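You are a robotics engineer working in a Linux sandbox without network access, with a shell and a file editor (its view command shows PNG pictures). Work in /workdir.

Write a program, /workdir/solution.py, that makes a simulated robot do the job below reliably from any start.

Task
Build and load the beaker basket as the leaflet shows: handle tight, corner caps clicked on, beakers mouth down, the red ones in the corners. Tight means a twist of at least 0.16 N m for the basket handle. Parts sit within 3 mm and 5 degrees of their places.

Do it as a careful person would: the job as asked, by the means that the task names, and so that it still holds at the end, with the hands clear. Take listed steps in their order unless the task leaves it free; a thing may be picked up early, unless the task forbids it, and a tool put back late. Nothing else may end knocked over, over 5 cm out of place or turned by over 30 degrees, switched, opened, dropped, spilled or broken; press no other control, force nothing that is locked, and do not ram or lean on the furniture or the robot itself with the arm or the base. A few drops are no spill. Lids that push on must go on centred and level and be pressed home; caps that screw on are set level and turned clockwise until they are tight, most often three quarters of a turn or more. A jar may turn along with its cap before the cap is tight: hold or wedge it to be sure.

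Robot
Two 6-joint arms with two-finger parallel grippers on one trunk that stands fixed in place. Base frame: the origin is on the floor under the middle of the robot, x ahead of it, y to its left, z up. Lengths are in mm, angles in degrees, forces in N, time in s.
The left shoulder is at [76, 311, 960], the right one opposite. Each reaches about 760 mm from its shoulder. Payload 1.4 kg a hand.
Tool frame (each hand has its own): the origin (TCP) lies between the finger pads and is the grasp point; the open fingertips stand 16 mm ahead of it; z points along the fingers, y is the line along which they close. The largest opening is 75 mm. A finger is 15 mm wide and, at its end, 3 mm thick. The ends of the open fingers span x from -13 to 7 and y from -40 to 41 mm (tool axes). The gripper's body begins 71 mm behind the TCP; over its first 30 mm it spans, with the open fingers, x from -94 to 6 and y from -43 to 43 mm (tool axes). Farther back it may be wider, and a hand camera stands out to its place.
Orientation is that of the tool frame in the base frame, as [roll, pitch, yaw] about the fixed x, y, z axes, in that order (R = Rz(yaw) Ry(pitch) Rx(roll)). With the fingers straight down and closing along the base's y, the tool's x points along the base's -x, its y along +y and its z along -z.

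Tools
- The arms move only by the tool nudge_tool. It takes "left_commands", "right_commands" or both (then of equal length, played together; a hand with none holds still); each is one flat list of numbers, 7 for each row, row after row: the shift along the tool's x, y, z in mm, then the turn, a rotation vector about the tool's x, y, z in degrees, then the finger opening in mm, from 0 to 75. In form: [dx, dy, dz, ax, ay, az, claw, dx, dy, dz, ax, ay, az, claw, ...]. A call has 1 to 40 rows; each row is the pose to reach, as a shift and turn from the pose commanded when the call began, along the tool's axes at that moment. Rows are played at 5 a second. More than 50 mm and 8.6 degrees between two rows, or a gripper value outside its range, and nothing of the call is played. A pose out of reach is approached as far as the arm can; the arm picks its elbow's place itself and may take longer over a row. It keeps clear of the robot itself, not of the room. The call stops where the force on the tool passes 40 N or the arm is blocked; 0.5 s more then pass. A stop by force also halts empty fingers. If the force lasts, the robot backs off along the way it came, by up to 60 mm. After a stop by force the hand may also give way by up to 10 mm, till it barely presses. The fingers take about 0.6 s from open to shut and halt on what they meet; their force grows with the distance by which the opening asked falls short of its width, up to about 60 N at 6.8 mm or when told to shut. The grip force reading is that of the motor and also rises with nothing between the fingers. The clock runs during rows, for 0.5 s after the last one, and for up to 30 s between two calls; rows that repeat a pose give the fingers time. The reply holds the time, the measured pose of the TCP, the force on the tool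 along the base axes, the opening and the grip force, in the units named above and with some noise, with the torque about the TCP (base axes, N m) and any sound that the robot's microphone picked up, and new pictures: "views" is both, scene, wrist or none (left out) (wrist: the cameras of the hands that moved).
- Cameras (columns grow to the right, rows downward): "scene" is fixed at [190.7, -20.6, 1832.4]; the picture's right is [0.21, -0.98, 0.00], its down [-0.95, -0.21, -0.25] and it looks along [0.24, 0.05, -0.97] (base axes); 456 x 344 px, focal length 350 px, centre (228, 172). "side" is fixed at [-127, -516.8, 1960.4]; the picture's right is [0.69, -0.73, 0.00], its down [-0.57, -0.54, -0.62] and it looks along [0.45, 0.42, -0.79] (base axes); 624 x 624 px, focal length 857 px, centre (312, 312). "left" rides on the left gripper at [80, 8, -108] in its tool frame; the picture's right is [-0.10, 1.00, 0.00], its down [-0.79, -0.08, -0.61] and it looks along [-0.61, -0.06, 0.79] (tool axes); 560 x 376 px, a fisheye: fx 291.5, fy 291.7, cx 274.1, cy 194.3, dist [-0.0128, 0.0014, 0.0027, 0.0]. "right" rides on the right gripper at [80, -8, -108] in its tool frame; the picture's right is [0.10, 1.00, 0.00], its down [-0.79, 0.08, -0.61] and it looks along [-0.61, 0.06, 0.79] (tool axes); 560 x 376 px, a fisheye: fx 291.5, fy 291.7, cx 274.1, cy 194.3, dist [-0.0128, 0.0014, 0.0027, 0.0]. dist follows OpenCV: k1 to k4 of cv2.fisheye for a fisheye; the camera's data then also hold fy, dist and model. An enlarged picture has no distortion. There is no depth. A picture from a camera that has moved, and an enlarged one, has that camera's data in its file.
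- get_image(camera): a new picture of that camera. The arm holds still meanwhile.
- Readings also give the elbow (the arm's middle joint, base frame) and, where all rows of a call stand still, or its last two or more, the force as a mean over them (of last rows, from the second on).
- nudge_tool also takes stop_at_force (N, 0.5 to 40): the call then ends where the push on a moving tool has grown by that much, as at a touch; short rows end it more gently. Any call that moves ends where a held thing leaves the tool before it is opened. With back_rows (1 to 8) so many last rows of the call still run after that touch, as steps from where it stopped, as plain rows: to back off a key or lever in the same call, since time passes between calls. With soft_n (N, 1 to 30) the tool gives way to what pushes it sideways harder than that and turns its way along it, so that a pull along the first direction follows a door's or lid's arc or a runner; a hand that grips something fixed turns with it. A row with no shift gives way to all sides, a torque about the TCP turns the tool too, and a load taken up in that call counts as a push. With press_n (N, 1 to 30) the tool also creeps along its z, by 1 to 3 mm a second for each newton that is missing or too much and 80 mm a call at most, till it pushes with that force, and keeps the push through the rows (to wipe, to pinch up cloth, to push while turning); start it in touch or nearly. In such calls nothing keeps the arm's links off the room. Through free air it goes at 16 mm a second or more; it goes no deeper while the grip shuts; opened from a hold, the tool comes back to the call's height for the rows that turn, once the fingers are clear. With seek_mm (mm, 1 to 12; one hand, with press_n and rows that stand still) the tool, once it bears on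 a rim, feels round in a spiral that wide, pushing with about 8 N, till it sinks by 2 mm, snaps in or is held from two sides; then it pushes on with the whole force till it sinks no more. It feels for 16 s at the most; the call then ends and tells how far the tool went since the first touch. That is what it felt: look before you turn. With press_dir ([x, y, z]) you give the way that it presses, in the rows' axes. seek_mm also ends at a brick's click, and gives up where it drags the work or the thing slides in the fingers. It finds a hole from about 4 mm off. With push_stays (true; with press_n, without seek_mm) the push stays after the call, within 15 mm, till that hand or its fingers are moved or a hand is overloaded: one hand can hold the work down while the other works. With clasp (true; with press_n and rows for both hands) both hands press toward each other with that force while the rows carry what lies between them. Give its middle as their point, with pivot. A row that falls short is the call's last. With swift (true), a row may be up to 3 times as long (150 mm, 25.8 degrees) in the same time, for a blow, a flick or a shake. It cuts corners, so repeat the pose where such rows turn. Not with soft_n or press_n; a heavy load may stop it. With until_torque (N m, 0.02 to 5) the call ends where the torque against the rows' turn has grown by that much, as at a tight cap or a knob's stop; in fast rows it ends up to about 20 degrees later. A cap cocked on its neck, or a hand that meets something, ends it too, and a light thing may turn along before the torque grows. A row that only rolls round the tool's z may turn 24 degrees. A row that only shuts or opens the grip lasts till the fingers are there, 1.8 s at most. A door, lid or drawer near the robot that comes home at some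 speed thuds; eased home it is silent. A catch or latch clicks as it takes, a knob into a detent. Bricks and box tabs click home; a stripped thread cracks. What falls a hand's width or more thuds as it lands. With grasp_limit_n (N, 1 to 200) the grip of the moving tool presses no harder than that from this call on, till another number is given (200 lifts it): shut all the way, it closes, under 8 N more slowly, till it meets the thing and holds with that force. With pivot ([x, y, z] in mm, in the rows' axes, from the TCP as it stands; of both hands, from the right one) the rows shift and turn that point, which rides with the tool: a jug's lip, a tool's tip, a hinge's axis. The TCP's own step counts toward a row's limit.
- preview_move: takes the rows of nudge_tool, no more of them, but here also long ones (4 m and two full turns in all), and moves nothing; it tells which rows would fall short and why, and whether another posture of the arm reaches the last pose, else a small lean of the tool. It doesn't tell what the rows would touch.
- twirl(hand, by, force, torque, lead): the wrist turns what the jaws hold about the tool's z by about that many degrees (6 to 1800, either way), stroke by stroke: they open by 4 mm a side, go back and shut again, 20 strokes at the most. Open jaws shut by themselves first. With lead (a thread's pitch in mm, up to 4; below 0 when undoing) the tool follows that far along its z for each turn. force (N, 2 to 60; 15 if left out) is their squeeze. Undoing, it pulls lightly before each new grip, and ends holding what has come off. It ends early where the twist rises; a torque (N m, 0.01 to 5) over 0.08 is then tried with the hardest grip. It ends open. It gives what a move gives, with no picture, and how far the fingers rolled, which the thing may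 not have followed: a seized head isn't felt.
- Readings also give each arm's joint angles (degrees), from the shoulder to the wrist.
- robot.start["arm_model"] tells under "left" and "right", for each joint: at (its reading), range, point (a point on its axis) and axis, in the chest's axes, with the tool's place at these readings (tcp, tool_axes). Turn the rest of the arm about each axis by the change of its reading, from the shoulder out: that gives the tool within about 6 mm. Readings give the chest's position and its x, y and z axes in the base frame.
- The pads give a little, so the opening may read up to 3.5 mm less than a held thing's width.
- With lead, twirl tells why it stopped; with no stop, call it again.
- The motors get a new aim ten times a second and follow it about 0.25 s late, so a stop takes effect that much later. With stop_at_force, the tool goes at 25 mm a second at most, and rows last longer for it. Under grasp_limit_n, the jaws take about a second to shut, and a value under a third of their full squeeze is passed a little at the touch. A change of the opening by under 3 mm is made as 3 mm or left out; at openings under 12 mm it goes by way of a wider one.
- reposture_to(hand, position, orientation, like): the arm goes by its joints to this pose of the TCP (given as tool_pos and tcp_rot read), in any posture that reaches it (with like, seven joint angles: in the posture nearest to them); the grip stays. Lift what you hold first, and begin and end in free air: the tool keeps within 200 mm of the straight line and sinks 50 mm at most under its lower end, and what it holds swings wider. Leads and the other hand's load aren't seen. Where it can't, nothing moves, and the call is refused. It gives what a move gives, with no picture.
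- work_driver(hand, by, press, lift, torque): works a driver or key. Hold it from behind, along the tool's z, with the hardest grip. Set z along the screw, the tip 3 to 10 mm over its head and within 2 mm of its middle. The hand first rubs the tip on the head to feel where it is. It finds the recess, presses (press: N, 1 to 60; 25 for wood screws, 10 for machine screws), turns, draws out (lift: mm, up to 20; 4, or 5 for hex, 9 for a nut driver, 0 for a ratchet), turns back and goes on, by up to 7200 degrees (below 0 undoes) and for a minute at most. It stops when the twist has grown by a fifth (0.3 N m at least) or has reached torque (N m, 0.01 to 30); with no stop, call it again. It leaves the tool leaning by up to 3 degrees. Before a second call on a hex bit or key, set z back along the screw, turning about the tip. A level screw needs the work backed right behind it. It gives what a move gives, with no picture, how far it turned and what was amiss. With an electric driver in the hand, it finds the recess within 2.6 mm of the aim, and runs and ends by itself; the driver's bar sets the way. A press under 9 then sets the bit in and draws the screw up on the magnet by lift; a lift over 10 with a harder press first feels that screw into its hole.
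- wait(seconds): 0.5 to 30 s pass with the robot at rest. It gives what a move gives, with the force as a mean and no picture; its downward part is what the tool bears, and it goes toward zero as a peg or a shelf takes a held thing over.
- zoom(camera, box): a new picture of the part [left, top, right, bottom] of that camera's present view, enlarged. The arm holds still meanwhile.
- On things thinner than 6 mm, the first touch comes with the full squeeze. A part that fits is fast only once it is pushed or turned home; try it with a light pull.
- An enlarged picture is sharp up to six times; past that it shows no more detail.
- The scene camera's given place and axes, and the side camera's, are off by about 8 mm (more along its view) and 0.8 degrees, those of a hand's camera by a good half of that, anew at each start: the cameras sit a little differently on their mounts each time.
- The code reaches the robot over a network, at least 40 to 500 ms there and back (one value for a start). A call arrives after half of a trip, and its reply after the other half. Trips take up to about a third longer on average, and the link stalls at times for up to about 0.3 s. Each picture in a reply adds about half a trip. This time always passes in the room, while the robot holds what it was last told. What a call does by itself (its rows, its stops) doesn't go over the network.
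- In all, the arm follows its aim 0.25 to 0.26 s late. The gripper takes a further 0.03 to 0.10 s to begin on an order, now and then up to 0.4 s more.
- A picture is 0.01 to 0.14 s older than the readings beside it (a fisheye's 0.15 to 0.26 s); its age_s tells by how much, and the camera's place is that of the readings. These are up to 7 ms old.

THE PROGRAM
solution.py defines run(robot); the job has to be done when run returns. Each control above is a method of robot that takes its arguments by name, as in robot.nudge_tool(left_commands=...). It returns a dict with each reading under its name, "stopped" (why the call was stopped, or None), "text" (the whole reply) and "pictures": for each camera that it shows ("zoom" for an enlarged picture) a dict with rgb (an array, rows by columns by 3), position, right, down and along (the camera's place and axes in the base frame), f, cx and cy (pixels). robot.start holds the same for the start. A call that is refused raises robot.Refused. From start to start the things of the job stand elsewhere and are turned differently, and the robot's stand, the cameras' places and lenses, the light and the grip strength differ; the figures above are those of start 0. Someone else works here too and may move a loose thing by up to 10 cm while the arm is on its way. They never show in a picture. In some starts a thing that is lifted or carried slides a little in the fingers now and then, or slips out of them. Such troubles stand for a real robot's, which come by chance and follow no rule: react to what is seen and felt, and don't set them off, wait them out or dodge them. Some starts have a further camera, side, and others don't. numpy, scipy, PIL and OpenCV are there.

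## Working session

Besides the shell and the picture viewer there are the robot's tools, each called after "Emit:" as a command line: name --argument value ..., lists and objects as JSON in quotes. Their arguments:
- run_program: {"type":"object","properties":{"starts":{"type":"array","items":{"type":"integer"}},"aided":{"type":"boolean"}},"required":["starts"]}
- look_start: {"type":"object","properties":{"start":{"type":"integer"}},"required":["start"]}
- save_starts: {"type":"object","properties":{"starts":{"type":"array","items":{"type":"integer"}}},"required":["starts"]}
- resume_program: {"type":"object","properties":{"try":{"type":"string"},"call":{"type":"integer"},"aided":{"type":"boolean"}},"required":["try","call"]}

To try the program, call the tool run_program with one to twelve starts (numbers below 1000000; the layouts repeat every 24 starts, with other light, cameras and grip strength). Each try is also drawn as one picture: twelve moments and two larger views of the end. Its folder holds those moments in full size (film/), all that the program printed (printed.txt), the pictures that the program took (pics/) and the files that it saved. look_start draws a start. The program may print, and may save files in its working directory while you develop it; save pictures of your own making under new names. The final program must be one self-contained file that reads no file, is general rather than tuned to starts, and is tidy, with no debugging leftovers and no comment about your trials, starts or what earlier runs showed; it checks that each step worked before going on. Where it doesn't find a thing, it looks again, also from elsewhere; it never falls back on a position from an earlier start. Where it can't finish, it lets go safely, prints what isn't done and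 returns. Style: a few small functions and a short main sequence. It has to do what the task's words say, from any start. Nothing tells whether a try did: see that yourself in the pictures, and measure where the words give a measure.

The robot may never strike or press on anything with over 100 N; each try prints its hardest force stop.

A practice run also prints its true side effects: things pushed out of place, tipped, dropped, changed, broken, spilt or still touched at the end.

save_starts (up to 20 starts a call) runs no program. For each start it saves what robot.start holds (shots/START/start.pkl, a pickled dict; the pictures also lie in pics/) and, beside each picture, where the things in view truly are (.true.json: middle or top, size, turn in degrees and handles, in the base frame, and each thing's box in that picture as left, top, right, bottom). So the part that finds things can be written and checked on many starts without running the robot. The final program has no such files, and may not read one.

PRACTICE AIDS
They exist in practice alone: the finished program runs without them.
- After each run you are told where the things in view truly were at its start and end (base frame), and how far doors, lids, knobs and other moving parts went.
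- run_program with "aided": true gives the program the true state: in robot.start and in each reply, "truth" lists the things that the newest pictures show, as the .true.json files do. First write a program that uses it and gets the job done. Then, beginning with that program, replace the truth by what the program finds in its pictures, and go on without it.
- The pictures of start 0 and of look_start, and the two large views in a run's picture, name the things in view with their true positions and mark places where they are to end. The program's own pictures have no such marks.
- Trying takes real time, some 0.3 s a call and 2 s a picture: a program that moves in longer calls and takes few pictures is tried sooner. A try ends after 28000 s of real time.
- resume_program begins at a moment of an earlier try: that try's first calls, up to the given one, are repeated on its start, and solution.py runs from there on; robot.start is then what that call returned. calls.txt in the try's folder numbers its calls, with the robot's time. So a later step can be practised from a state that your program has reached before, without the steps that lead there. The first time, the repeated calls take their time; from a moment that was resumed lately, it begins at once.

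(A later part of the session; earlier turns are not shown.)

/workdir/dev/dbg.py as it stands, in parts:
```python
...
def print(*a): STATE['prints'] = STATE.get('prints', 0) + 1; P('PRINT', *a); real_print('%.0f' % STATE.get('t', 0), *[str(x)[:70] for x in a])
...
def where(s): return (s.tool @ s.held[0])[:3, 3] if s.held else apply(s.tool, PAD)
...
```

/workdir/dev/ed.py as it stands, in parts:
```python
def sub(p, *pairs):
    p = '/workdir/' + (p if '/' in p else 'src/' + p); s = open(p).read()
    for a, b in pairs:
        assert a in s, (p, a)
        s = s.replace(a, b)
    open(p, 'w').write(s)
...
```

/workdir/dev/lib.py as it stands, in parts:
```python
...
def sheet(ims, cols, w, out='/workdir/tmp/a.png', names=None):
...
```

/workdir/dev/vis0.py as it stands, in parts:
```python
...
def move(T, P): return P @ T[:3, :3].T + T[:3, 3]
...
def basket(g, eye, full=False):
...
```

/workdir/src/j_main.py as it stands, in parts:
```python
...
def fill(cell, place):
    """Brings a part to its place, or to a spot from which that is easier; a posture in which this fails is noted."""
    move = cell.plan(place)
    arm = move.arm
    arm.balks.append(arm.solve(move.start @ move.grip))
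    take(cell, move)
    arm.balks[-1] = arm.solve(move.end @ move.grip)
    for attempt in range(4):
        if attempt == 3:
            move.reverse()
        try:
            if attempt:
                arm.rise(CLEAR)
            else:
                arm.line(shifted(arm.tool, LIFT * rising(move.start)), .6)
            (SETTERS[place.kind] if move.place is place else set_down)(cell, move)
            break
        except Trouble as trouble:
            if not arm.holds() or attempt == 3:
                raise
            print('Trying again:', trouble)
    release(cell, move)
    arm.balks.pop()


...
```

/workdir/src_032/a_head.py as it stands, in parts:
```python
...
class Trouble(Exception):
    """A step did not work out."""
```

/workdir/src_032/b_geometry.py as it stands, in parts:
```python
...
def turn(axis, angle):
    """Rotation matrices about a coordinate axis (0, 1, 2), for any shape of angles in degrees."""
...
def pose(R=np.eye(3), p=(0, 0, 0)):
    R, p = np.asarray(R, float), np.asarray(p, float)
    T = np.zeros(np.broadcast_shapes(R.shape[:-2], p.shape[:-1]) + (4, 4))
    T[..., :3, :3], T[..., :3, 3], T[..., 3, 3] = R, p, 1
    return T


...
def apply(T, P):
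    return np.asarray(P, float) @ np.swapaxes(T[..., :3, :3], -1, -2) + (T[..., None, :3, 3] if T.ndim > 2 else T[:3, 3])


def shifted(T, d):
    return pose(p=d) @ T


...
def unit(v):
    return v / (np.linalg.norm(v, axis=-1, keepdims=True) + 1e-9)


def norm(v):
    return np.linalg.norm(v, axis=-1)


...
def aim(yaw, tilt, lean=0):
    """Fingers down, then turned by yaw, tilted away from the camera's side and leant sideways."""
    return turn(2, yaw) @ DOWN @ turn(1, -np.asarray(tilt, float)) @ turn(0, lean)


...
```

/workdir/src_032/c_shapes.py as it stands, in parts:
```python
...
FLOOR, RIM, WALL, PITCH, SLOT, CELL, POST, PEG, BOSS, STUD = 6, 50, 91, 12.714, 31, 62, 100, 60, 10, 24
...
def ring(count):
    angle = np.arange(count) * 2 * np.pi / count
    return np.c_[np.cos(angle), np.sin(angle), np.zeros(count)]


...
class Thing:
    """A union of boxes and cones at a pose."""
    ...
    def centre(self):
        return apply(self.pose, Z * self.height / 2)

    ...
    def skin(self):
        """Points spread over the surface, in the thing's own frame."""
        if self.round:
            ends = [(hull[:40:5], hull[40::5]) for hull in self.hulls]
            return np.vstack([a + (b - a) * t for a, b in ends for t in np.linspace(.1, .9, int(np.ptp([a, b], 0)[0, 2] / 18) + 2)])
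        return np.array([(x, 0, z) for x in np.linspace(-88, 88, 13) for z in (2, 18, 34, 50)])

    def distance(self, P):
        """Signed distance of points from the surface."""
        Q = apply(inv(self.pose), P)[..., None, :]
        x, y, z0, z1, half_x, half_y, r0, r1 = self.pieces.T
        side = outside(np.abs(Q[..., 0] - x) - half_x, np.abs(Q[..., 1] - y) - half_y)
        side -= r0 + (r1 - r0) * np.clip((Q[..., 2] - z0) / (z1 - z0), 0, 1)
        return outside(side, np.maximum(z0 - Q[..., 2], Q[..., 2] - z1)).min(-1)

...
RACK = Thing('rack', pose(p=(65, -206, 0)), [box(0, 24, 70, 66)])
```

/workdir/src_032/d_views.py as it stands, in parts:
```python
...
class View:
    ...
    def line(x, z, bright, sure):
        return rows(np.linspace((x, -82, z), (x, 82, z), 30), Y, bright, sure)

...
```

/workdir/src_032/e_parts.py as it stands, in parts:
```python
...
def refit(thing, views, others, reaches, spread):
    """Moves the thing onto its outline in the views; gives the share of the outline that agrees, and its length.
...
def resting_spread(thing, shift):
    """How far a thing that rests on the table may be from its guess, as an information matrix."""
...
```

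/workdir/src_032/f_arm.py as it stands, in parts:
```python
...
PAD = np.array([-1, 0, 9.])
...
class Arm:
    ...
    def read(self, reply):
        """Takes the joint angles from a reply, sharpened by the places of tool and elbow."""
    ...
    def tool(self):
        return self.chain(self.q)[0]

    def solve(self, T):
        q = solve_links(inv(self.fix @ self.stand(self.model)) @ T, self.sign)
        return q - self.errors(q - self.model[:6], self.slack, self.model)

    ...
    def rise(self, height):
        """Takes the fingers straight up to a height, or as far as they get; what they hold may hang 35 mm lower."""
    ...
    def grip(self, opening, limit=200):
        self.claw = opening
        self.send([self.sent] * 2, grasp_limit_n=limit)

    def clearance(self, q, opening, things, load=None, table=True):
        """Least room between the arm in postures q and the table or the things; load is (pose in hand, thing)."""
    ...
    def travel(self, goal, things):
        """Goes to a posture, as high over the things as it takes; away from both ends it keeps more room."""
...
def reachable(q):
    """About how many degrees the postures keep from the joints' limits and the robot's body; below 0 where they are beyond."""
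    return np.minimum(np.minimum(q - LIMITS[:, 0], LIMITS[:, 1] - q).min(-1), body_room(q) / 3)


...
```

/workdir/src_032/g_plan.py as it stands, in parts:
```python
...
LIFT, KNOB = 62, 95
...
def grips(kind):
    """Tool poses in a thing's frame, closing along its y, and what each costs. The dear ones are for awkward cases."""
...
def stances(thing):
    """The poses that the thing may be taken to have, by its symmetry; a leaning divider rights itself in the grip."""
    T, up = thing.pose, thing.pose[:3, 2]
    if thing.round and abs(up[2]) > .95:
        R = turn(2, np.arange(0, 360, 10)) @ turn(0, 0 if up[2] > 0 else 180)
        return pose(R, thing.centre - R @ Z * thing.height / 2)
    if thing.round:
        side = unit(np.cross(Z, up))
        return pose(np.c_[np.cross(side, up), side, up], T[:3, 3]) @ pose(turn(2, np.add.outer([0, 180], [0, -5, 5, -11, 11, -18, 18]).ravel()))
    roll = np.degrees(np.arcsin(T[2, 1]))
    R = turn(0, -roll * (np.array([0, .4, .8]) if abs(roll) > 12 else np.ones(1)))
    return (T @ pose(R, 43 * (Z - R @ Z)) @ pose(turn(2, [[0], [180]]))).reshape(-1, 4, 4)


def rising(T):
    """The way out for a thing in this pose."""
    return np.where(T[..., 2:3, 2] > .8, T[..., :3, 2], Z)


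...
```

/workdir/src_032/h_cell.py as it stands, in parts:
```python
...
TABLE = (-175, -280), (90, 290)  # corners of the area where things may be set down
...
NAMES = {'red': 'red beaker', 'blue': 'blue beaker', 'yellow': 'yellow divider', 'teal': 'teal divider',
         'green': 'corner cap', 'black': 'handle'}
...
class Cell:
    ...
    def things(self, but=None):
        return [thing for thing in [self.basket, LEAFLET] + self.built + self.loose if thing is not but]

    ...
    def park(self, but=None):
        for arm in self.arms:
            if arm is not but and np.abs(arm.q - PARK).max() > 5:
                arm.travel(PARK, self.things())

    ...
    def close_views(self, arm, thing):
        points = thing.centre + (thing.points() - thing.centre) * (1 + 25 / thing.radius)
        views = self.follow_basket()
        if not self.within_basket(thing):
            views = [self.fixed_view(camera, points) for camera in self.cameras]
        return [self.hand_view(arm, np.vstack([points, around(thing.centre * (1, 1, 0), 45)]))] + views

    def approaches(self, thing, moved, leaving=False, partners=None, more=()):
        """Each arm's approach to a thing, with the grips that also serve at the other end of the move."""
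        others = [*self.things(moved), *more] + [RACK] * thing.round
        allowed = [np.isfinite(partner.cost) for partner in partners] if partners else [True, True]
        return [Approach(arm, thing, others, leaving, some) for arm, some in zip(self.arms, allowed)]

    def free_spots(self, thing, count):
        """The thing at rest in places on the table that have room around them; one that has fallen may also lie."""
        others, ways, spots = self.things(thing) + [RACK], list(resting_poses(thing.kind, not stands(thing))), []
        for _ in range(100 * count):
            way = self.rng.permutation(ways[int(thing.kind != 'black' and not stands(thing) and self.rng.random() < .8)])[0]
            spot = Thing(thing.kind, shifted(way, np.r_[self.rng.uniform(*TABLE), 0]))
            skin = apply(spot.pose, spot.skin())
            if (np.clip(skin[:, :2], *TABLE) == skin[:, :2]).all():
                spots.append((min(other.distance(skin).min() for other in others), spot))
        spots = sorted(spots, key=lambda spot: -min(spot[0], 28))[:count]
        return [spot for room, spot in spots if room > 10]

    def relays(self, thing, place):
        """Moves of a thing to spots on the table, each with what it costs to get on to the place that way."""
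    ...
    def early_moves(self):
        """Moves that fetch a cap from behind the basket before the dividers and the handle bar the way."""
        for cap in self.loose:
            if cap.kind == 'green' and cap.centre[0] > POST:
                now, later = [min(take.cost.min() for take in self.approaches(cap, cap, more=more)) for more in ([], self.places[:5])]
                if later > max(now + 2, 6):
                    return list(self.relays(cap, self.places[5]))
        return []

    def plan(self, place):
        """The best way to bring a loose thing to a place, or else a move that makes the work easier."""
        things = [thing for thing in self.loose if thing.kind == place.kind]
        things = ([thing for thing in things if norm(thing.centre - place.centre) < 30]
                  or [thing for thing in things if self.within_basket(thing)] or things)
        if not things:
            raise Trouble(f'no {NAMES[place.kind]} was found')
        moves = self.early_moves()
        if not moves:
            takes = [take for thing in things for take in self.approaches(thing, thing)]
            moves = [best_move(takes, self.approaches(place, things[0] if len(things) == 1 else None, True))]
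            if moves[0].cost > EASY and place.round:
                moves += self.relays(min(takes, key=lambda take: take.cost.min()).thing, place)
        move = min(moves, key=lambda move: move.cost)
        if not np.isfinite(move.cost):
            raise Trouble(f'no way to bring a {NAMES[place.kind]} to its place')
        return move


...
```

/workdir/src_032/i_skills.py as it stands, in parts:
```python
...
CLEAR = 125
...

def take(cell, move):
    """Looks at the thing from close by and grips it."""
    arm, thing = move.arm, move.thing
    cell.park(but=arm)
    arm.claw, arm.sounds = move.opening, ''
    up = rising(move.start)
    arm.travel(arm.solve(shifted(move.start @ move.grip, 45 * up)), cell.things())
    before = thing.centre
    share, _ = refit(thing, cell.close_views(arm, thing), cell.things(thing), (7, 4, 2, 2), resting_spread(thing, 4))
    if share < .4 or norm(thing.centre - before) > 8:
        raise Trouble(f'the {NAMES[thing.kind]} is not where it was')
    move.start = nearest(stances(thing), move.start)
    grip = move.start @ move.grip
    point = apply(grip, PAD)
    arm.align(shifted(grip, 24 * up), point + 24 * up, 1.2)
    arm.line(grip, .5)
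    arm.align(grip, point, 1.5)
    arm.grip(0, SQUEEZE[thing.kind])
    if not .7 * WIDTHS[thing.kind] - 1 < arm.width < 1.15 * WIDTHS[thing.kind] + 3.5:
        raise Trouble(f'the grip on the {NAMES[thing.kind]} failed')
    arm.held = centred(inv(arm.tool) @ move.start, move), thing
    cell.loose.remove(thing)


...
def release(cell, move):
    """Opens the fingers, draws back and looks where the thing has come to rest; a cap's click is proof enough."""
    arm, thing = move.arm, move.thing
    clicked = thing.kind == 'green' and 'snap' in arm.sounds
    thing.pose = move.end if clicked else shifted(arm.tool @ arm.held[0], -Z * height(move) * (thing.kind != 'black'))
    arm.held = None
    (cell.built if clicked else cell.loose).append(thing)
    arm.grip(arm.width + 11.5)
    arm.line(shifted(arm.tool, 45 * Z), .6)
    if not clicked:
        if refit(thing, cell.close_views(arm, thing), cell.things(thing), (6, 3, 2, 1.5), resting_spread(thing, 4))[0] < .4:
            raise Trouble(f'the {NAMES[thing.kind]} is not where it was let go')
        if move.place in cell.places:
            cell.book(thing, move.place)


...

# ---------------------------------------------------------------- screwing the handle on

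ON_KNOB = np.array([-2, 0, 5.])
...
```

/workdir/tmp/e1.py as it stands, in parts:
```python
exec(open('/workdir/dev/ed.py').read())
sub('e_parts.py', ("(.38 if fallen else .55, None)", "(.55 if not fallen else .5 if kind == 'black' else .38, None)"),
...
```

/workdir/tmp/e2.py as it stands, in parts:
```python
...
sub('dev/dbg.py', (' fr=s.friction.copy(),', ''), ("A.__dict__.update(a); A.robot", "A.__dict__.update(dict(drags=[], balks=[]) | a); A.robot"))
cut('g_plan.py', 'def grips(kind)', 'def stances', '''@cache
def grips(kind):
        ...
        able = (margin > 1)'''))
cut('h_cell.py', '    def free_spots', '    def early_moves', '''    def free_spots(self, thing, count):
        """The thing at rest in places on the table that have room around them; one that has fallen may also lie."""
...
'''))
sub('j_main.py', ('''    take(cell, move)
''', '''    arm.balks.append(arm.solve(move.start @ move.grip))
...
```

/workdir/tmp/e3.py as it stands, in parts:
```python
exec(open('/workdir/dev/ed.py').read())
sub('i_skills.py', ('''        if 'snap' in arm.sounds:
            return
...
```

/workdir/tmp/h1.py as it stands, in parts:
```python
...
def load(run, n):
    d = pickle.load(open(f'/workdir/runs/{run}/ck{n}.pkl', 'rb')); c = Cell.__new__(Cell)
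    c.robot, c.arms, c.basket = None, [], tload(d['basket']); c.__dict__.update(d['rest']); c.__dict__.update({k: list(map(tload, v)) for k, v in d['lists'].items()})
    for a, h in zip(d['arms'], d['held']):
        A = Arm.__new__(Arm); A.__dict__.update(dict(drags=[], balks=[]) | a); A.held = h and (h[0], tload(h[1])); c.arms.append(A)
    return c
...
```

```bash
cd /workdir; python3 - <<'E'
exec(open('/workdir/dev/ed.py').read())
sub('i_skills.py',("""    arm.line(shifted(arm.tool, 45 * Z), .6)
    if not clicked:""","""    arm.rise(arm.tool[2, 3] + 45)
    if not clicked:"""))
E
cat dev/lib.py | cut -c1-200 | head -30; grep CHECKPOINT runs/031_start49/out.txt | tail -9
cat > tmp/cov.py <<'E'
__name__='x'; exec(open('/workdir/tmp/h1.py').read())
c = load('031_start49', int(sys.argv[1])); print([(t.kind, *t.centre.round()) for t in c.loose])
def lying(x, y, yaw, kind='blue'):
    t = Thing(kind); R = turn(2, yaw) @ turn(1, 95); T = pose(R, -R @ t.centre)
    return Thing(kind, shifted(T, (x, y, -apply(T, np.vstack(t.hulls))[:, 2].min())))
c.loose = [t for t in c.loose if t.kind == 'red'][:1]
for yaw in (0, 45, 90, 135, 180, 270):
    print('yaw', yaw)
    for x in range(200, -201, -40):
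        row = ''
        for y in range(360, -321, -40):
            t = lying(x, y, yaw)
            if min(o.distance(apply(t.pose, t.skin())).min() for o in c.things() + [RACK]) < 0: row += '   #'; continue
            cost = min((a.cost + grips('blue')[1]).min() for a in c.approaches(t, t))
            row += '%4.0f' % cost if np.isfinite(cost) else '   X'
        print('%4d' % x, row, flush=True)
E
N=$(grep CHECKPOINT runs/031_start49/out.txt | tail -3 | head -1 | awk '{print $3}'); time timeout 500 python3 tmp/cov.py $N
```

```text
import glob, pickle, time, sys, os, json
for _f in sorted(glob.glob('/workdir/src/[a-z]_*.py')): exec(compile(open(_f).read(), _f, 'exec'))
np.set_printoptions(precision=2, suppress=True, linewidth=220)
def draw(v, P, col=(0, 0, 255), im=None, k=2, r=9):
    im = cv2.resize(v.rgb[..., ::-1], None, fx=k, fy=k, interpolation=cv2.INTER_CUBIC) if im is None else im
    for u in (v.px(P) + .5) * k - .5:
        if np.abs(u).max() < 5000: cv2.circle(im, tuple(np.round(u * 8).astype(int)), r, col, -1, cv2.LINE_AA, 3)
    return im
def sheet(ims, cols, w, out='/workdir/tmp/a.png', names=None):
    T = []
    for i, im in enumerate(ims):
        s = w / max(im.shape[:2]); t = cv2.resize(im, None, fx=s, fy=s, interpolation=cv2.INTER_AREA)
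        if names: cv2.putText(t, str(names[i]), (3, 14), 0, .5, (0, 255, 255), 1)
        T.append(t)
    rows = []
    for i in range(0, len(T), cols):
        h = max(t.shape[0] for t in T[i:i + cols]); r = np.zeros((h, w * cols, 3), 'u1')
        for j, t in enumerate(T[i:i + cols]): r[:t.shape[0], j * w:j * w + t.shape[1]] = t[:, :w]
        rows.append(r)
    cv2.imwrite(out, np.vstack(rows))
def load_views(run, ids=None):
    out = []
    with open(f'/workdir/runs/{run}/views.pkl', 'rb') as f:
        while True:
            try: d = pickle.load(f)
            except EOFError: return out
            if ids is not None and len(out) not in ids:
                out.append(None)
                if len(out) > max(ids): return out
                continue
 940.3 CHECKPOINT 599 11
 981.1 CHECKPOINT 630 12
1030.5 CHECKPOINT 666 12
1078.5 CHECKPOINT 697 12
1114.2 CHECKPOINT 729 13
1160.9 CHECKPOINT 759 14
1212.4 CHECKPOINT 794 15
1261.2 CHECKPOINT 825 16
1316.4 CHECKPOINT 859 16
[('red', np.float64(177.0), np.float64(266.0), np.float64(36.0)), ('blue', np.float64(153.0), np.float64(157.0), np.float64(37.0))]
yaw 0
 200   11  14   #   #   #   #   #   #   #   #   #   #   #   #   #  11  11  11
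 160   10  10   #   #  10   #   #   #   #   #   #   #   #   #   #   #   #  10
 120   10  10  10  10  10  10   #   #   #   #   #   #   #   #   #   #   #  10
  80    9   9   9   9   9   9   #   #   #   #   #   #   #   #   #   #   #   9
  40    9   9   9   9   9   9  13   #   #   #   #   #   #   #   #   #   #   9
   0    9   9   9   9   9   9  13   #   #   #   #   #   #   #   #   #   #   9
 -40    9   9   9   9   9   9  12   #   #   #   #   #   #   9   9   9   9   9
 -80    9   9   9   9   9   9   #   #   #   #   #   #   #   9   9   9   9   9
-120    2   2   2   2   2   2   #   #   #   #   #   #   #  10   9   9   9   9
-160    2   2   2   2   2   3  10  10   9   9   9   9   9   5   4   3   3   2
-200    1   1   1   1   1   3   9   9   9   9   9   9   9   4   2   2   2   2
yaw 45
 200   12  15   #   #   #   #   #   #   #   #   #   #   #   #   #   #  12  13
 160   11  14   #   #  12   #   #   #   #   #   #   #   #   #   #   #  13  11
 120   10  10  10  10  10  11   #   #   #   #   #   #   #   #   #   #   #  11
  80   10  10  10  10  10  10   #   #   #   #   #   #   #   #   #   #   #  10
  40    9   9   9   9   9   9   #   #   #   #   #   #   #   #   #   #   #  10
   0    9   9   9   8   7   5   #   #   #   #   #   #   #   #   #   #   #   9
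 -40    9   7   4   3   2   2   #   #   #   #   #   #   #  10  10  10   9   9
 -80    4   2   2   2   2   2   #   #   #   #   #   #   #   9   9   9   9   5
-120    2   2   2   2   2   2   #   #   #   #   #   #   #   9   9   6   4   2
-160    2   2   1   2   2   2   2   9   3   3   3   3   9   8   9   4   2   2
-200    1   1   1   1   2   2   2   3   2   2   2   2   2   3   3   2   2   2
yaw 90
 200    X   X   #   #   #   #   #   #   #   #   #   #   #   #   #   X   X   X
 160   15  15   #   #  15   8   8   9   X  10  11  15   X   X   X   X   X   X
 120    8   6   5   6   5   4   #   #   X   X   X   #   #   #   #   #   #   8
  80    5   4   3   3   3   2   #   #   #   #   #   #   #   #   #   #   #   5
  40    4   3   2   2   2   2   #   #   #   #   #   #   #   #   #   #   #   3
   0    2   2   2   2   2   2   #   #   #   #   #   #   #   #   #   #   #   3
 -40    2   2   2   2   2   2   #   #   #   #   #   #   #   4  10   6   3   3
 -80    2   2   2   2   2   2   #   #   #   #   #   #   #   5   4   5   2   2
-120    3   2   2   2   2   2   #   #  23  24  27   #   #   5   2   2   2   2
-160    9   2   2   2   2   2   2   2   2   2   2   2   2   2   1   2   2   2
-200    9   9   2   2   2   2   2   2   2   2   2   2   2   2   2   2   2   2
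yaw 135
 200    5   4   #   #   #   #   #   #   #   #   #   #   #   #   #   X   8   6
 160    3   #   #   #   4   #   #   #   #   #   #   #   #   #   #   #   #   3
 120    2   2   2   2   2   2   4   #   #   #   #   #   #   #   #   #   #   3
  80    2   2   2   2   1   1   #   #   #   #   #   #   #   #   #   #   #   3
  40    2   2   2   2   1   1   #   #   #   #   #   #   #   #   #   #   #   3
   0    2   2   2   2   1   1   #   #   #   #   #   #   #   #   #   #   #   3
 -40    2   2   2   2   1   1   #   #   #   #   #   #   #   #   #   #   2   2
 -80    2   2   2   2   2   1   #   #   #   #   #   #   #   9   2   2   2   2
-120    2   2   2   2   2   1   #   #   #   #   #   #   #   2   1   2   2   2
-160    2   2   2   2   2   2   2   2   2   2   2   2   2   2   2   2   2   2
-200    9   7   7   7   7   7   7   7   7   3   3   3   3   3   3   3   3   3
yaw 180
 200    2   4   #   #   #   #   #   #   #   #   #   #   #   #   #   4   3   2
 160    2   2   #   #   #   #   #   #   #   #   #   #   #   #   #   #   #   2
 120    1   1   1   1   1   2   #   #   #   #   #   #   #   #   #   #   #   1
  80    1   1   1   1   1   1   #   #   #   #   #   #   #   #   #   #   #   1
  40    1   1   1   1   1   1   8   #   #   #   #   #   #   #   #   #   #   1
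   0    1   1   1   1   1   1   8   #   #   #   #   #   #   #   #   #   #   1
 -40    1   1   1   1   1   2   7   #   #   #   #   #   #   2   1   1   1   1
 -80    1   1   1   1   1   2   #   #   #   #   #   #   #   2   1   1   1   1
-120    2   2   2   2   2   2   #   #   #   #   #   #   #   2   2   2   2   2
-160    9   9   9   9   8   5   4   9   9   9   9   9   9   9   9   9   9   9
-200    9   9   9   9   9   9   9   9   9   9   9   9   9   9   9   9   9   9
yaw 270
 200    X   X   #   #   #   #   #   #   #   #   #   #   #   #   #   #   X   X
 160    8  15   #   #  16  16  17  18  19  20  21   X   X   X   X   X   X   X
 120    4   5   6   6   7  12   #   #   X   X   X   #   #   #   #   #   #   7
  80    3   3   3   7  10  10   #   #   #   #   #   #   #   #   #   #   #   4
  40    2   2   2   4   6  10   #   #   #   #   #   #   #   #   #   #   #   3
   0    2   2   2   2  10   9   #   #   #   #   #   #   #   #   #   #   #   2
 -40    2   2   2   3   3   9   #   #   #   #   #   #   #   3   3   3   2   2
 -80    2   2   2   3   3   6   #   #   #   #   #   #   #   2   2   2   2   2
-120    2   2   2   3   4   4   #   #  27  22  31   #   #   2   2   2   2   2
-160    2   2   2   3   2   2   2   1   2   2   2   2   2   2   2   2   2   2
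-200    2   2   2   2   2   2   1   2   2   2   2   2   2   2   2   2   2   2
real	4m47.520s
user	4m38.291s
sys	0m4.123s
```

```bash
cd /workdir; cat > tmp/cov2.py <<'E'
__name__='x'; exec(open('/workdir/tmp/h1.py').read())
c = load('031_start49', 794)
def lying(x, y, yaw, kind='blue'):
    t = Thing(kind); R = turn(2, yaw) @ turn(1, 95); T = pose(R, -R @ t.centre)
    return Thing(kind, shifted(T, (x, y, -apply(T, np.vstack(t.hulls))[:, 2].min())))
c.loose = []
rng = np.random.default_rng(0); n = 40000
R = aim(rng.uniform(-180, 180, n), rng.uniform(-30, 70, n), rng.uniform(-60, 60, n))
for case in ((134, 97, 90), (134, 97, 270), (121, 0, 90), (121, 40, 270), (168, 60, 90), (168, -40, 270), (168,-120,90), (200, 330, 90)):
    h = lying(*case); ax = h.pose[:3, 2]; print(case)
    skew = np.degrees(np.arcsin(R[:, :, 1] @ ax)); roll = np.degrees(np.arcsin(R[:, 2, 1]))
    for z, up in ((12, 0), (36, 0), (36, 6), (60, 0), (60, 6)):
        w = 49 - 13 * z / 72
        for arm in c.arms:
            T = pose(R, apply(h.pose, z * Z) + up * Z - R @ PAD)
            q, hi = arm.solve(T), arm.solve(shifted(T, LIFT * Z))
            m = np.minimum(reachable(q), reachable(hi)); ok = (m > 1) & (np.abs(skew) < 40) & (np.abs(roll) < 40)
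            if not ok.any(): continue
            idx = np.flatnonzero(ok)[:700]; best = np.full(len(idx), -9.); op = np.zeros(len(idx))
            for wide in (w + 5, w + 12, w + 20):
                room = np.min([arm.clearance(q[idx], wide, c.things(), table=False), 1.3 * arm.clearance(q[idx], wide, [h], table=False), arm.clearance(q[idx], wide, [])], 0)
                op = np.where(room > best, wide, op); best = np.maximum(best, room)
            good = best > 0; s = ''
            for lim in (6, 15, 25, 40):
                g = good & (np.abs(skew[idx]) < lim)
                if g.any():
                    k = np.flatnonzero(g)[np.argmax(np.minimum(m[idx][g], 8) + np.minimum(best[g], 5) - np.abs(roll[idx][g]) / 6)]; j = idx[k]
                    s += ' | <%d n%d sk%.0f ro%.0f ti%.0f m%.0f room%.0f op%.0f' % (lim, g.sum(), skew[j], roll[j], np.degrees(np.arccos(-R[j, 2, 2])), m[j], best[k], op[k])
            if s: print('  z', z, 'up', up, arm.side[0], s, flush=True)
E
time timeout 550 python3 tmp/cov2.py
```

```text
(134, 97, 90)
  z 36 up 0 l  | <40 n1 sk29 ro-23 ti23 m30 room1 op62
  z 36 up 6 l  | <40 n2 sk29 ro-23 ti23 m29 room1 op62
  z 60 up 0 l  | <6 n38 sk5 ro9 ti52 m30 room6 op50 | <15 n72 sk12 ro1 ti49 m21 room4 op50 | <25 n96 sk12 ro1 ti49 m21 room4 op50 | <40 n110 sk12 ro1 ti49 m21 room4 op50
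  z 60 up 6 l  | <6 n58 sk5 ro9 ti52 m29 room5 op50 | <15 n112 sk13 ro-2 ti56 m23 room4 op50 | <25 n163 sk13 ro-2 ti56 m23 room4 op50 | <40 n210 sk13 ro-2 ti56 m23 room4 op50
(134, 97, 270)
  z 12 up 0 l  | <6 n62 sk4 ro12 ti43 m9 room7 op67 | <15 n113 sk4 ro12 ti43 m9 room7 op67 | <25 n151 sk4 ro12 ti43 m9 room7 op67 | <40 n170 sk4 ro12 ti43 m9 room7 op67
(121, 0, 90)
(121, 40, 270)
(168, 60, 90)
  z 12 up 0 l  | <6 n3 sk4 ro23 ti33 m9 room1 op52 | <15 n5 sk4 ro23 ti33 m9 room1 op52 | <25 n6 sk4 ro23 ti33 m9 room1 op52 | <40 n9 sk39 ro17 ti39 m25 room1 op67
  z 36 up 0 l  | <6 n4 sk-1 ro24 ti29 m11 room1 op48 | <15 n5 sk-1 ro24 ti29 m11 room1 op48 | <25 n6 sk-1 ro24 ti29 m11 room1 op48 | <40 n6 sk-1 ro24 ti29 m11 room1 op48
  z 36 up 6 l  | <6 n4 sk2 ro26 ti29 m8 room3 op54 | <15 n5 sk2 ro26 ti29 m8 room3 op54 | <25 n10 sk2 ro26 ti29 m8 room3 op54 | <40 n10 sk2 ro26 ti29 m8 room3 op54
  z 60 up 0 l  | <6 n3 sk1 ro-24 ti36 m15 room2 op43 | <15 n3 sk1 ro-24 ti36 m15 room2 op43 | <25 n3 sk1 ro-24 ti36 m15 room2 op43 | <40 n3 sk1 ro-24 ti36 m15 room2 op43
  z 60 up 6 l  | <6 n8 sk-1 ro17 ti51 m10 room1 op43 | <15 n13 sk-1 ro17 ti51 m10 room1 op43 | <25 n21 sk-1 ro17 ti51 m10 room1 op43 | <40 n28 sk29 ro-28 ti28 m14 room3 op58
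(168, -40, 270)
  z 12 up 0 l  | <6 n11 sk-3 ro28 ti41 m20 room1 op52 | <15 n16 sk-3 ro28 ti41 m20 room1 op52 | <25 n16 sk-3 ro28 ti41 m20 room1 op52 | <40 n16 sk-3 ro28 ti41 m20 room1 op52
  z 36 up 0 l  | <6 n10 sk0 ro27 ti55 m20 room1 op48 | <15 n10 sk0 ro27 ti55 m20 room1 op48 | <25 n10 sk0 ro27 ti55 m20 room1 op48 | <40 n10 sk0 ro27 ti55 m20 room1 op48
  z 36 up 6 l  | <6 n19 sk-3 ro28 ti41 m9 room2 op54 | <15 n27 sk-9 ro15 ti57 m13 room1 op48 | <25 n27 sk-9 ro15 ti57 m13 room1 op48 | <40 n27 sk-9 ro15 ti57 m13 room1 op48
  z 60 up 0 l  | <6 n8 sk-1 ro25 ti53 m8 room1 op43 | <15 n8 sk-1 ro25 ti53 m8 room1 op43 | <25 n8 sk-1 ro25 ti53 m8 room1 op43 | <40 n8 sk-1 ro25 ti53 m8 room1 op43
  z 60 up 6 l  | <6 n17 sk0 ro27 ti55 m13 room2 op50 | <15 n27 sk0 ro27 ti55 m13 room2 op50 | <25 n27 sk0 ro27 ti55 m13 room2 op50 | <40 n27 sk0 ro27 ti55 m13 room2 op50
(168, -120, 90)
  z 12 up 0 r  | <6 n37 sk-2 ro27 ti29 m9 room2 op52 | <15 n71 sk-2 ro27 ti29 m9 room2 op52 | <25 n77 sk-2 ro27 ti29 m9 room2 op52 | <40 n85 sk32 ro-17 ti41 m16 room0 op59
  z 36 up 0 r  | <6 n10 sk1 ro-26 ti49 m8 room1 op48 | <15 n13 sk1 ro-26 ti49 m8 room1 op48 | <25 n13 sk1 ro-26 ti49 m8 room1 op48 | <40 n13 sk1 ro-26 ti49 m8 room1 op48
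  z 36 up 6 r  | <6 n42 sk-4 ro31 ti39 m8 room4 op54 | <15 n89 sk-4 ro31 ti39 m8 room4 op54 | <25 n99 sk-4 ro31 ti39 m8 room4 op54 | <40 n99 sk-4 ro31 ti39 m8 room4 op54
  z 60 up 6 r  | <6 n14 sk-3 ro31 ti39 m8 room4 op50 | <15 n20 sk-3 ro31 ti39 m8 room4 op50 | <25 n20 sk-3 ro31 ti39 m8 room4 op50 | <40 n20 sk-3 ro31 ti39 m8 room4 op50
  z 60 up 6 l  | <6 n6 sk5 ro24 ti57 m15 room1 op50 | <15 n14 sk12 ro18 ti54 m9 room1 op50 | <25 n16 sk12 ro18 ti54 m9 room1 op50 | <40 n16 sk12 ro18 ti54 m9 room1 op50
(200, 330, 90)
  z 12 up 0 l  | <6 n47 sk1 ro26 ti26 m11 room3 op59 | <15 n118 sk-9 ro23 ti23 m7 room4 op59 | <25 n194 sk23 ro-14 ti49 m16 room6 op67 | <40 n275 sk28 ro-9 ti48 m12 room6 op67
  z 36 up 0 l  | <6 n26 sk1 ro26 ti26 m12 room2 op54 | <15 n71 sk11 ro-22 ti36 m13 room2 op54 | <25 n104 sk24 ro17 ti53 m12 room3 op62 | <40 n114 sk24 ro17 ti53 m12 room3 op62
  z 36 up 6 l  | <6 n67 sk6 ro-24 ti42 m12 room5 op62 | <15 n178 sk11 ro-22 ti36 m11 room6 op62 | <25 n278 sk23 ro-14 ti49 m18 room5 op62 | <40 n314 sk23 ro-14 ti49 m18 room5 op62
  z 60 up 0 l  | <6 n18 sk1 ro26 ti26 m11 room2 op43 | <15 n42 sk1 ro26 ti26 m11 room2 op43 | <25 n57 sk20 ro-13 ti47 m8 room3 op58 | <40 n67 sk20 ro-13 ti47 m8 room3 op58
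  z 60 up 6 l  | <6 n66 sk6 ro-24 ti42 m13 room5 op50 | <15 n178 sk11 ro-22 ti36 m11 room5 op58 | <25 n268 sk21 ro-11 ti50 m9 room5 op58 | <40 n326 sk21 ro-11 ti50 m9 room5 op58
real	0m47.190s
user	1m11.590s
sys	0m1.718s
```

```bash
cd /workdir; ls runs/032_start55/pics | tail -40 | tr '\n' ' '; python3 - <<'E'
import glob, cv2, numpy as np
exec(open('/workdir/dev/lib.py').read())
fs=sorted(glob.glob('runs/032_start55/pics/*.png')+glob.glob('runs/032_start55/pics/*.jpg'))[-8:]
sheet([cv2.imread(f) for f in fs],4,400,names=[f[-14:] for f in fs])
E
```

```text
972_zoom.json 972_zoom.png 973_zoom.json 973_zoom.png 974_zoom.json 974_zoom.png 975_zoom.json 975_zoom.png 976_zoom.json 976_zoom.png 978_zoom.json 978_zoom.png 981_zoom.json 981_zoom.png 983_zoom.json 983_zoom.png 984_zoom.json 984_zoom.png 985_zoom.json 985_zoom.png 986_zoom.json 986_zoom.png 987_zoom.json 987_zoom.png 988_zoom.json 988_zoom.png 989_zoom.json 989_zoom.png 990_zoom.json 990_zoom.png 992_zoom.json 992_zoom.png 995_zoom.json 995_zoom.png 997_zoom.json 997_zoom.png 998_zoom.json 998_zoom.png 999_zoom.json 999_zoom.png 
```

View /workdir/tmp/a.png

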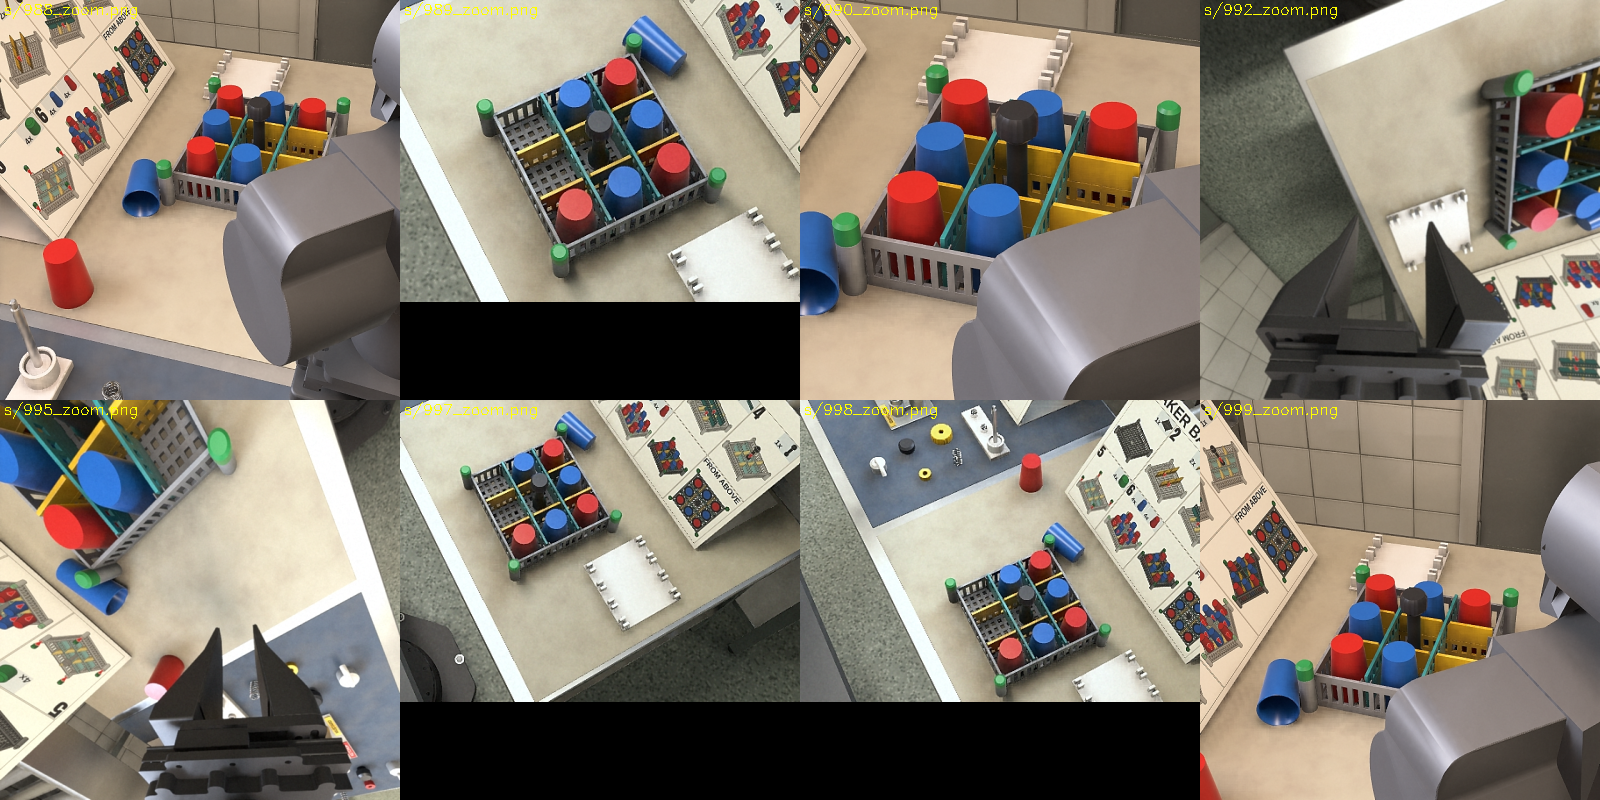

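```bash
cd /workdir; python3 - <<'E'
exec(open('/workdir/dev/ed.py').read())
sub('i_skills.py',
('''def take(cell, move):
    """Looks at the thing from close by and grips it."""
    arm, thing = move.arm, move.thing
    cell.park(but=arm)
    arm.claw, arm.sounds = move.opening, ''
    up = rising(move.start)
    arm.travel(arm.solve(shifted(move.start @ move.grip, 45 * up)), cell.things())
    before = thing.centre
    share, _ = refit(thing, cell.close_views(arm, thing), cell.things(thing), (7, 4, 2, 2), resting_spread(thing, 4))
    if share < .4 or norm(thing.centre - before) > 8:
        raise Trouble(f'the {NAMES[thing.kind]} is not where it was')
''','''def come_near(cell, arm, thing, T):
    """Brings the tool to a pose over the thing and looks at it from there."""
    cell.park(but=arm)
    arm.travel(arm.solve(T), cell.things())
    before = thing.centre
    share, _ = refit(thing, cell.close_views(arm, thing), cell.things(thing), (7, 4, 2, 2), resting_spread(thing, 4))
    if share < .4 or norm(thing.centre - before) > 8:
        raise Trouble(f'the {NAMES[thing.kind]} is not where it was')


def take(cell, move):
    """Looks at the thing from close by and grips it."""
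    arm, thing, up = move.arm, move.thing, rising(move.start)
    arm.claw, arm.sounds = move.opening, ''
    come_near(cell, arm, thing, shifted(move.start @ move.grip, 45 * up))
'''),
('''# ---------------------------------------------------------------- screwing the handle on
''','''# ---------------------------------------------------------------- pushing a thing out of a corner

TIP, SHOVE = 16 * Z, 50


def off_table(thing):
    return norm(thing.centre[:2] - np.clip(thing.centre[:2], *TABLE))


def shove_posture(cell, arm, thing, way):
    """The best tool pose, and its cost, in which the shut fingertips stand behind the thing to push it this way."""
    behind = thing.centre - np.outer(range(0, 120, 2), way)
    tip = behind[(thing.distance(behind) > 13).argmax()] * (1, 1, 0) + 7 * Z
    R = aim(*cell.rng.uniform((-120, -20, -45), (120, 55, 45), (300, 3)).T)
    T = pose(R, tip - R @ TIP)
    path = np.array([arm.solve(shifted(T, ahead * SHOVE * way + up * LIFT * Z)) for ahead, up in ((0, 1), (0, .4), (0, 0), (.6, 0), (1.2, 0), (1.2, 1))])
    room = np.minimum(reachable(path).min(0), 8)
    for q, things in zip(path, [cell.things()] * 3 + [cell.things(thing)] * 3):
        if (room > 1).any():
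            room[room > 1] = np.minimum(room[room > 1], arm.clearance(q[room > 1], 0, things + [RACK], table=False))
    cost = np.where(room > 1, 10 * (1 + R[:, 2, 2]) - room, np.inf)
    return T[cost.argmin()], cost.min()


def shoves(cell, thing):
    """The free ways of pushing a thing along the table: cost, arm, tool pose and way. Sliding goes before rolling."""
    others, skin = cell.things(thing) + [RACK], apply(thing.pose, thing.skin())
    for way in ring(24):
        pushed = Thing(thing.kind, shifted(thing.pose, SHOVE * way))
        rooms = [min(other.distance(skin + gone * way).min() for other in others) for gone in np.linspace(0, SHOVE, 6)]
        if min(rooms) > min(rooms[0], 0) - 3 and off_table(pushed) < off_table(thing) + 15:
            for arm in cell.arms:
                T, cost = shove_posture(cell, arm, thing, way)
                if np.isfinite(cost):
                    cost += min(cell.ease(pushed, thing), 40) - min(rooms[-1], 20) / 4 - 10 * abs(way @ thing.pose[:3, 2])
                    yield cost, arm, T, way


def shove(cell, thing):
    """Pushes a thing that the fingers can't get round slowly toward where they can."""
    options = list(shoves(cell, thing))
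    if not options:
        raise Trouble(f'the {NAMES[thing.kind]} is out of reach')
    _, arm, T, way = min(options, key=lambda option: option[0])
    arm.grip(0)
    come_near(cell, arm, thing, shifted(T, LIFT * Z))
    arm.line(T, .4)
    arm.line(shifted(T, 1.2 * SHOVE * way), .1)
    arm.rise(CLEAR)


# ---------------------------------------------------------------- screwing the handle on
'''))
sub('h_cell.py',
('''    def free_spots(self''','''    def ease(self, thing, moved, more=()):
        """What the easiest grip on a thing costs; infinite where there is none."""
        return min(take.cost.min() for take in self.approaches(thing, moved, more=more))

    def free_spots(self'''),
('''            if cap.kind == 'green' and cap.centre[0] > POST:
                now, later = [min(take.cost.min() for take in self.approaches(cap, cap, more=more)) for more in ([], self.places[:5])]
                if later > max(now + 2, 6):
                    return list(self.relays(cap, self.places[5]))
''','''            if cap.kind == 'green' and cap.centre[0] > POST:
                if self.ease(cap, cap, self.places[:5]) > max(self.ease(cap, cap) + 2, 6):
                    return list(self.relays(cap, self.places[5]))
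'''),
('''        move = min(moves, key=lambda move: move.cost)
        if not np.isfinite(move.cost):
            raise Trouble(f'no way to bring a {NAMES[place.kind]} to its place')
        return move
''','''        return min(moves, key=lambda move: move.cost)
'''))
sub('j_main.py',
('''    move = cell.plan(place)
    arm = move.arm
''','''    move = cell.plan(place)
    if not np.isfinite(move.cost):
        if not np.isfinite(cell.ease(move.thing, move.thing)):
            shove(cell, move.thing)
        raise Trouble(f'there was no way to bring the {NAMES[place.kind]} to its place')
    arm = move.arm
'''))
sub('g_plan.py',
("""        side = unit(np.cross(Z, up))
        return pose(np.c_[np.cross(side, up), side, up], T[:3, 3]) @ pose(turn(2, np.add.outer([0, 180], [0, -5, 5, -11, 11, -18, 18]).ravel()))
""","""        side, rolls = unit(np.cross(Z, up)), np.add.outer([0, 180], [0, -5, 5, -11, 11, -18, 18, -26, 26])
        return pose(np.c_[np.cross(side, up), side, up], T[:3, 3]) @ pose(turn(2, rolls.ravel()))
"""))
E
cat > tmp/cov3.py <<'E'
__name__='x'; exec(open('/workdir/tmp/h1.py').read())
c = load('031_start49', 794)
def lying(x, y, yaw, kind='blue'):
    t = Thing(kind); R = turn(2, yaw) @ turn(1, {'blue':95,'black':88,'green':90}[kind]); T = pose(R, -R @ t.centre)
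    return Thing(kind, shifted(T, (x, y, -apply(T, np.vstack(t.hulls))[:, 2].min())))
for case in eval(sys.argv[1]):
    h = lying(*case); c.loose = [h]; t0 = time.time()
    e = c.ease(h, h); room = min(o.distance(apply(h.pose, h.skin())).min() for o in c.things(h))
    print(case, 'room %.1f ease %.1f' % (room, e), end=' ')
    if np.isfinite(e):
        m = c.plan(Thing(h.kind, c.places[-2].pose)); print('plan %.1f' % m.cost, m.place.centre, '%.0fs' % (time.time() - t0)); continue
    o = sorted(shoves(c, h), key=lambda o: o[0]); print('%.0fs' % (time.time() - t0))
    for cost, arm, T, way in o[:3]:
        p = Thing(h.kind, shifted(h.pose, SHOVE * way)); print('    %.1f' % cost, arm.side, 'way %.0f' % np.degrees(np.arctan2(way[1], way[0])), 'tip', apply(T, TIP), 'z', T[:3, 2], 'q', arm.solve(T).round(), 'then %.1f' % c.ease(p, h), flush=True)
E
(timeout 550 python3 tmp/cov3.py "((131,100,288),(134.8,100,288),(132,97,270),(118,0,90),(118,40,270),(118,-50,90),(118,-50,270))" > tmp/o1.txt 2>&1 &  timeout 550 python3 tmp/cov3.py "((168,60,90),(168,-40,270),(168,-120,90),(200,330,90),(132,-100,90),(132,-100,270),(-118,0,90),(0,118,0),(0,-118,0))" > tmp/o2.txt 2>&1; wait); cat tmp/o1.txt tmp/o2.txt
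```

```text
(131, 100, 288) room 0.5 ease 16.2 plan 23.8 [-116.48  239.47   21.27] 17s
(134.8, 100, 288) room 4.3 ease 13.0 plan 22.3 [-135.45  192.93   21.27] 20s
(132, 97, 270) room 3.3 ease 5.8 plan 18.2 [-80.41 244.77  21.27] 13s
(118, 0, 90) room -0.2 ease inf 1s
(118, 40, 270) room 0.2 ease inf 1s
(118, -50, 90) room -0.5 ease inf 1s
(118, -50, 270) room -0.2 ease inf 1s
(168, 60, 90) room 3.1 ease 26.2 plan 24.3 [-111.49  212.23   21.27] 25s
(168, -40, 270) room 3.1 ease 15.8 plan 24.0 [-126.5   235.63   21.27] 20s
(168, -120, 90) room 3.1 ease 18.8 plan 24.9 [-132.63  177.21   21.27] 10s
(200, 330, 90) room 109.2 ease 12.3 plan 21.3 [-116.74  170.04   21.27] 21s
(132, -100, 90) room 1.7 ease 26.6 plan 30.3 [-120.68 -228.24   21.27] 12s
(132, -100, 270) room 2.7 ease 30.8 plan 26.1 [-139.66 -152.64   36.  ] 17s
(-118, 0, 90) room -1.5 ease 23.4 plan 27.0 [-51.7  230.75  21.27] 33s
(0, 118, 0) room 2.2 ease 10.8 plan 20.3 [-128.87  242.55   21.27] 19s
(0, -118, 0) room -1.7 ease inf 7s
    -9.9 right way -165 tip [  50.23 -104.54    7.  ] z [ 0.09  0.58 -0.81] q [ 16.  74.  42.  51.  57. -12.] then 2.9
    25.5 left way 15 tip [ -50.23 -131.46    7.  ] z [ 0.6   0.18 -0.78] q [ 55.  65.  56.  41. 127.  55.] then inf
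    25.9 right way 15 tip [ -50.23 -131.46    7.  ] z [ 0.58  0.34 -0.74] q [ 24.  36. 125. -19.  85.  22.] then inf
```

```bash
cd /workdir; cat > tmp/cov4.py <<'E'
__name__='x'; exec(open('/workdir/tmp/h1.py').read())
c = load('031_start49', 794)
def lying(x, y, yaw, kind='blue'):
    t = Thing(kind); R = turn(2, yaw) @ turn(1, {'blue':95,'black':88,'green':90}[kind]); T = pose(R, -R @ t.centre)
    return Thing(kind, shifted(T, (x, y, -apply(T, np.vstack(t.hulls))[:, 2].min())))
if sys.argv[1] == 'a':
  for case in ((117,0,95),(117,40,265),(117,-45,95)):
    thing = lying(*case); c.loose = [thing]; print(case)
    others, skin = c.things(thing) + [RACK], apply(thing.pose, thing.skin())
    for way in ring(24):
        rooms = [min(other.distance(skin + gone * way).min() for other in others) for gone in np.linspace(0, SHOVE, 6)]
        if min(rooms) < -6: continue
        for z in (7, 25):
          for arm in c.arms:
            behind = thing.centre - np.outer(range(0, 120, 2), way)
            tip = behind[(thing.distance(behind) > 13).argmax()] * (1, 1, 0) + z * Z
            R = aim(*c.rng.uniform((-150, -30, -50), (150, 60, 50), (3000, 3)).T); T = pose(R, tip - R @ TIP)
            q = arm.solve(T); ok = np.minimum(reachable(q), reachable(arm.solve(shifted(T, LIFT * Z)))) > 1
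            room = arm.clearance(q[ok], 0, c.things(), table=False) if ok.any() else np.zeros(1)
            if (room > 1).any(): print('  way %.0f z %d' % (np.degrees(np.arctan2(way[1], way[0])), z), arm.side, 'rooms %.0f' % min(rooms), 'reach', ok.sum(), 'free', (room > 1).sum(), 'best %.1f' % room.max(), 'tip', tip)
else:
  for rolls in (7, 9):
    st = stances
    if rolls == 7: stances = lambda t: st(t)[[0,1,2,3,4,5,6,9,10,11,12,13,14,15]] if len(st(t)) == 18 else st(t)
    for yaw in (275, 282, 288, 295, 302):
        row = []
        for y in (90, 96, 102, 108):
            for x in np.arange(120, 150, .5):
                h = lying(x, y, yaw); P = apply(h.pose, np.vstack([h.hulls[0][:40] * (1 - s) + h.hulls[0][40:] * s for s in np.linspace(0, 1, 20)]))
                if c.basket.distance(P).min() > 0: break
            c.loose = [h]; row.append('%.0f:%.0f' % (x, c.ease(h, h)))
        print(rolls, yaw, row, flush=True)
    stances = st
E
(timeout 500 python3 tmp/cov4.py a > tmp/o1.txt 2>&1 &  timeout 500 python3 tmp/cov4.py b > tmp/o2.txt 2>&1; wait); cat tmp/o1.txt tmp/o2.txt
```

```text
(117, 0, 95)
  way 105 z 25 right rooms -2 reach 406 free 1 best 1.0 tip [129.94 -48.3   25.  ]
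  way -105 z 7 left rooms -2 reach 760 free 3 best 5.3 tip [130.98  52.16   7.  ]
  way -105 z 25 left rooms -2 reach 710 free 63 best 11.4 tip [130.98  52.16  25.  ]
  way -90 z 25 left rooms 1 reach 818 free 20 best 6.7 tip [117.  50.  25.]
(117, 40, 265)
  way 105 z 25 right rooms -5 reach 329 free 1 best 4.4 tip [130.98 -12.16  25.  ]
  way 105 z 25 left rooms -5 reach 624 free 23 best 4.1 tip [130.98 -12.16  25.  ]
  way -105 z 7 left rooms -2 reach 777 free 61 best 10.5 tip [129.94  88.3    7.  ]
  way -105 z 25 left rooms -2 reach 816 free 102 best 11.2 tip [129.94  88.3   25.  ]
  way -90 z 7 left rooms 1 reach 896 free 10 best 3.8 tip [117.  90.   7.]
  way -90 z 25 left rooms 1 reach 872 free 14 best 3.3 tip [117.  90.  25.]
(117, -45, 95)
  way 90 z 7 right rooms 1 reach 617 free 1 best 1.5 tip [117. -95.   7.]
  way 90 z 25 right rooms 1 reach 621 free 2 best 1.6 tip [117. -95.  25.]
  way 105 z 7 right rooms -2 reach 540 free 47 best 10.5 tip [129.94 -93.3    7.  ]
  way 105 z 25 right rooms -2 reach 475 free 36 best 10.9 tip [129.94 -93.3   25.  ]
  way -105 z 7 left rooms -4 reach 662 free 5 best 6.0 tip [130.98   7.16   7.  ]
  way -105 z 25 left rooms -4 reach 624 free 57 best 11.7 tip [130.98   7.16  25.  ]
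  way -75 z 25 left rooms -5 reach 722 free 1 best 1.0 tip [104.06   3.3   25.  ]
7 275 ['131:27', '130:7', '129:5', '128:5']
7 282 ['133:inf', '132:14', '130:5', '128:4']
7 288 ['136:inf', '133:39', '130:9', '128:4']
7 295 ['138:inf', '135:36', '132:30', '128:5']
7 302 ['143:8', '138:inf', '134:33', '129:21']
9 275 ['131:27', '130:7', '129:5', '128:5']
9 282 ['133:inf', '132:14', '130:5', '128:4']
9 288 ['136:inf', '133:35', '130:9', '128:4']
9 295 ['138:inf', '135:36', '132:30', '128:5']
9 302 ['143:8', '138:17', '134:17', '129:17']
```

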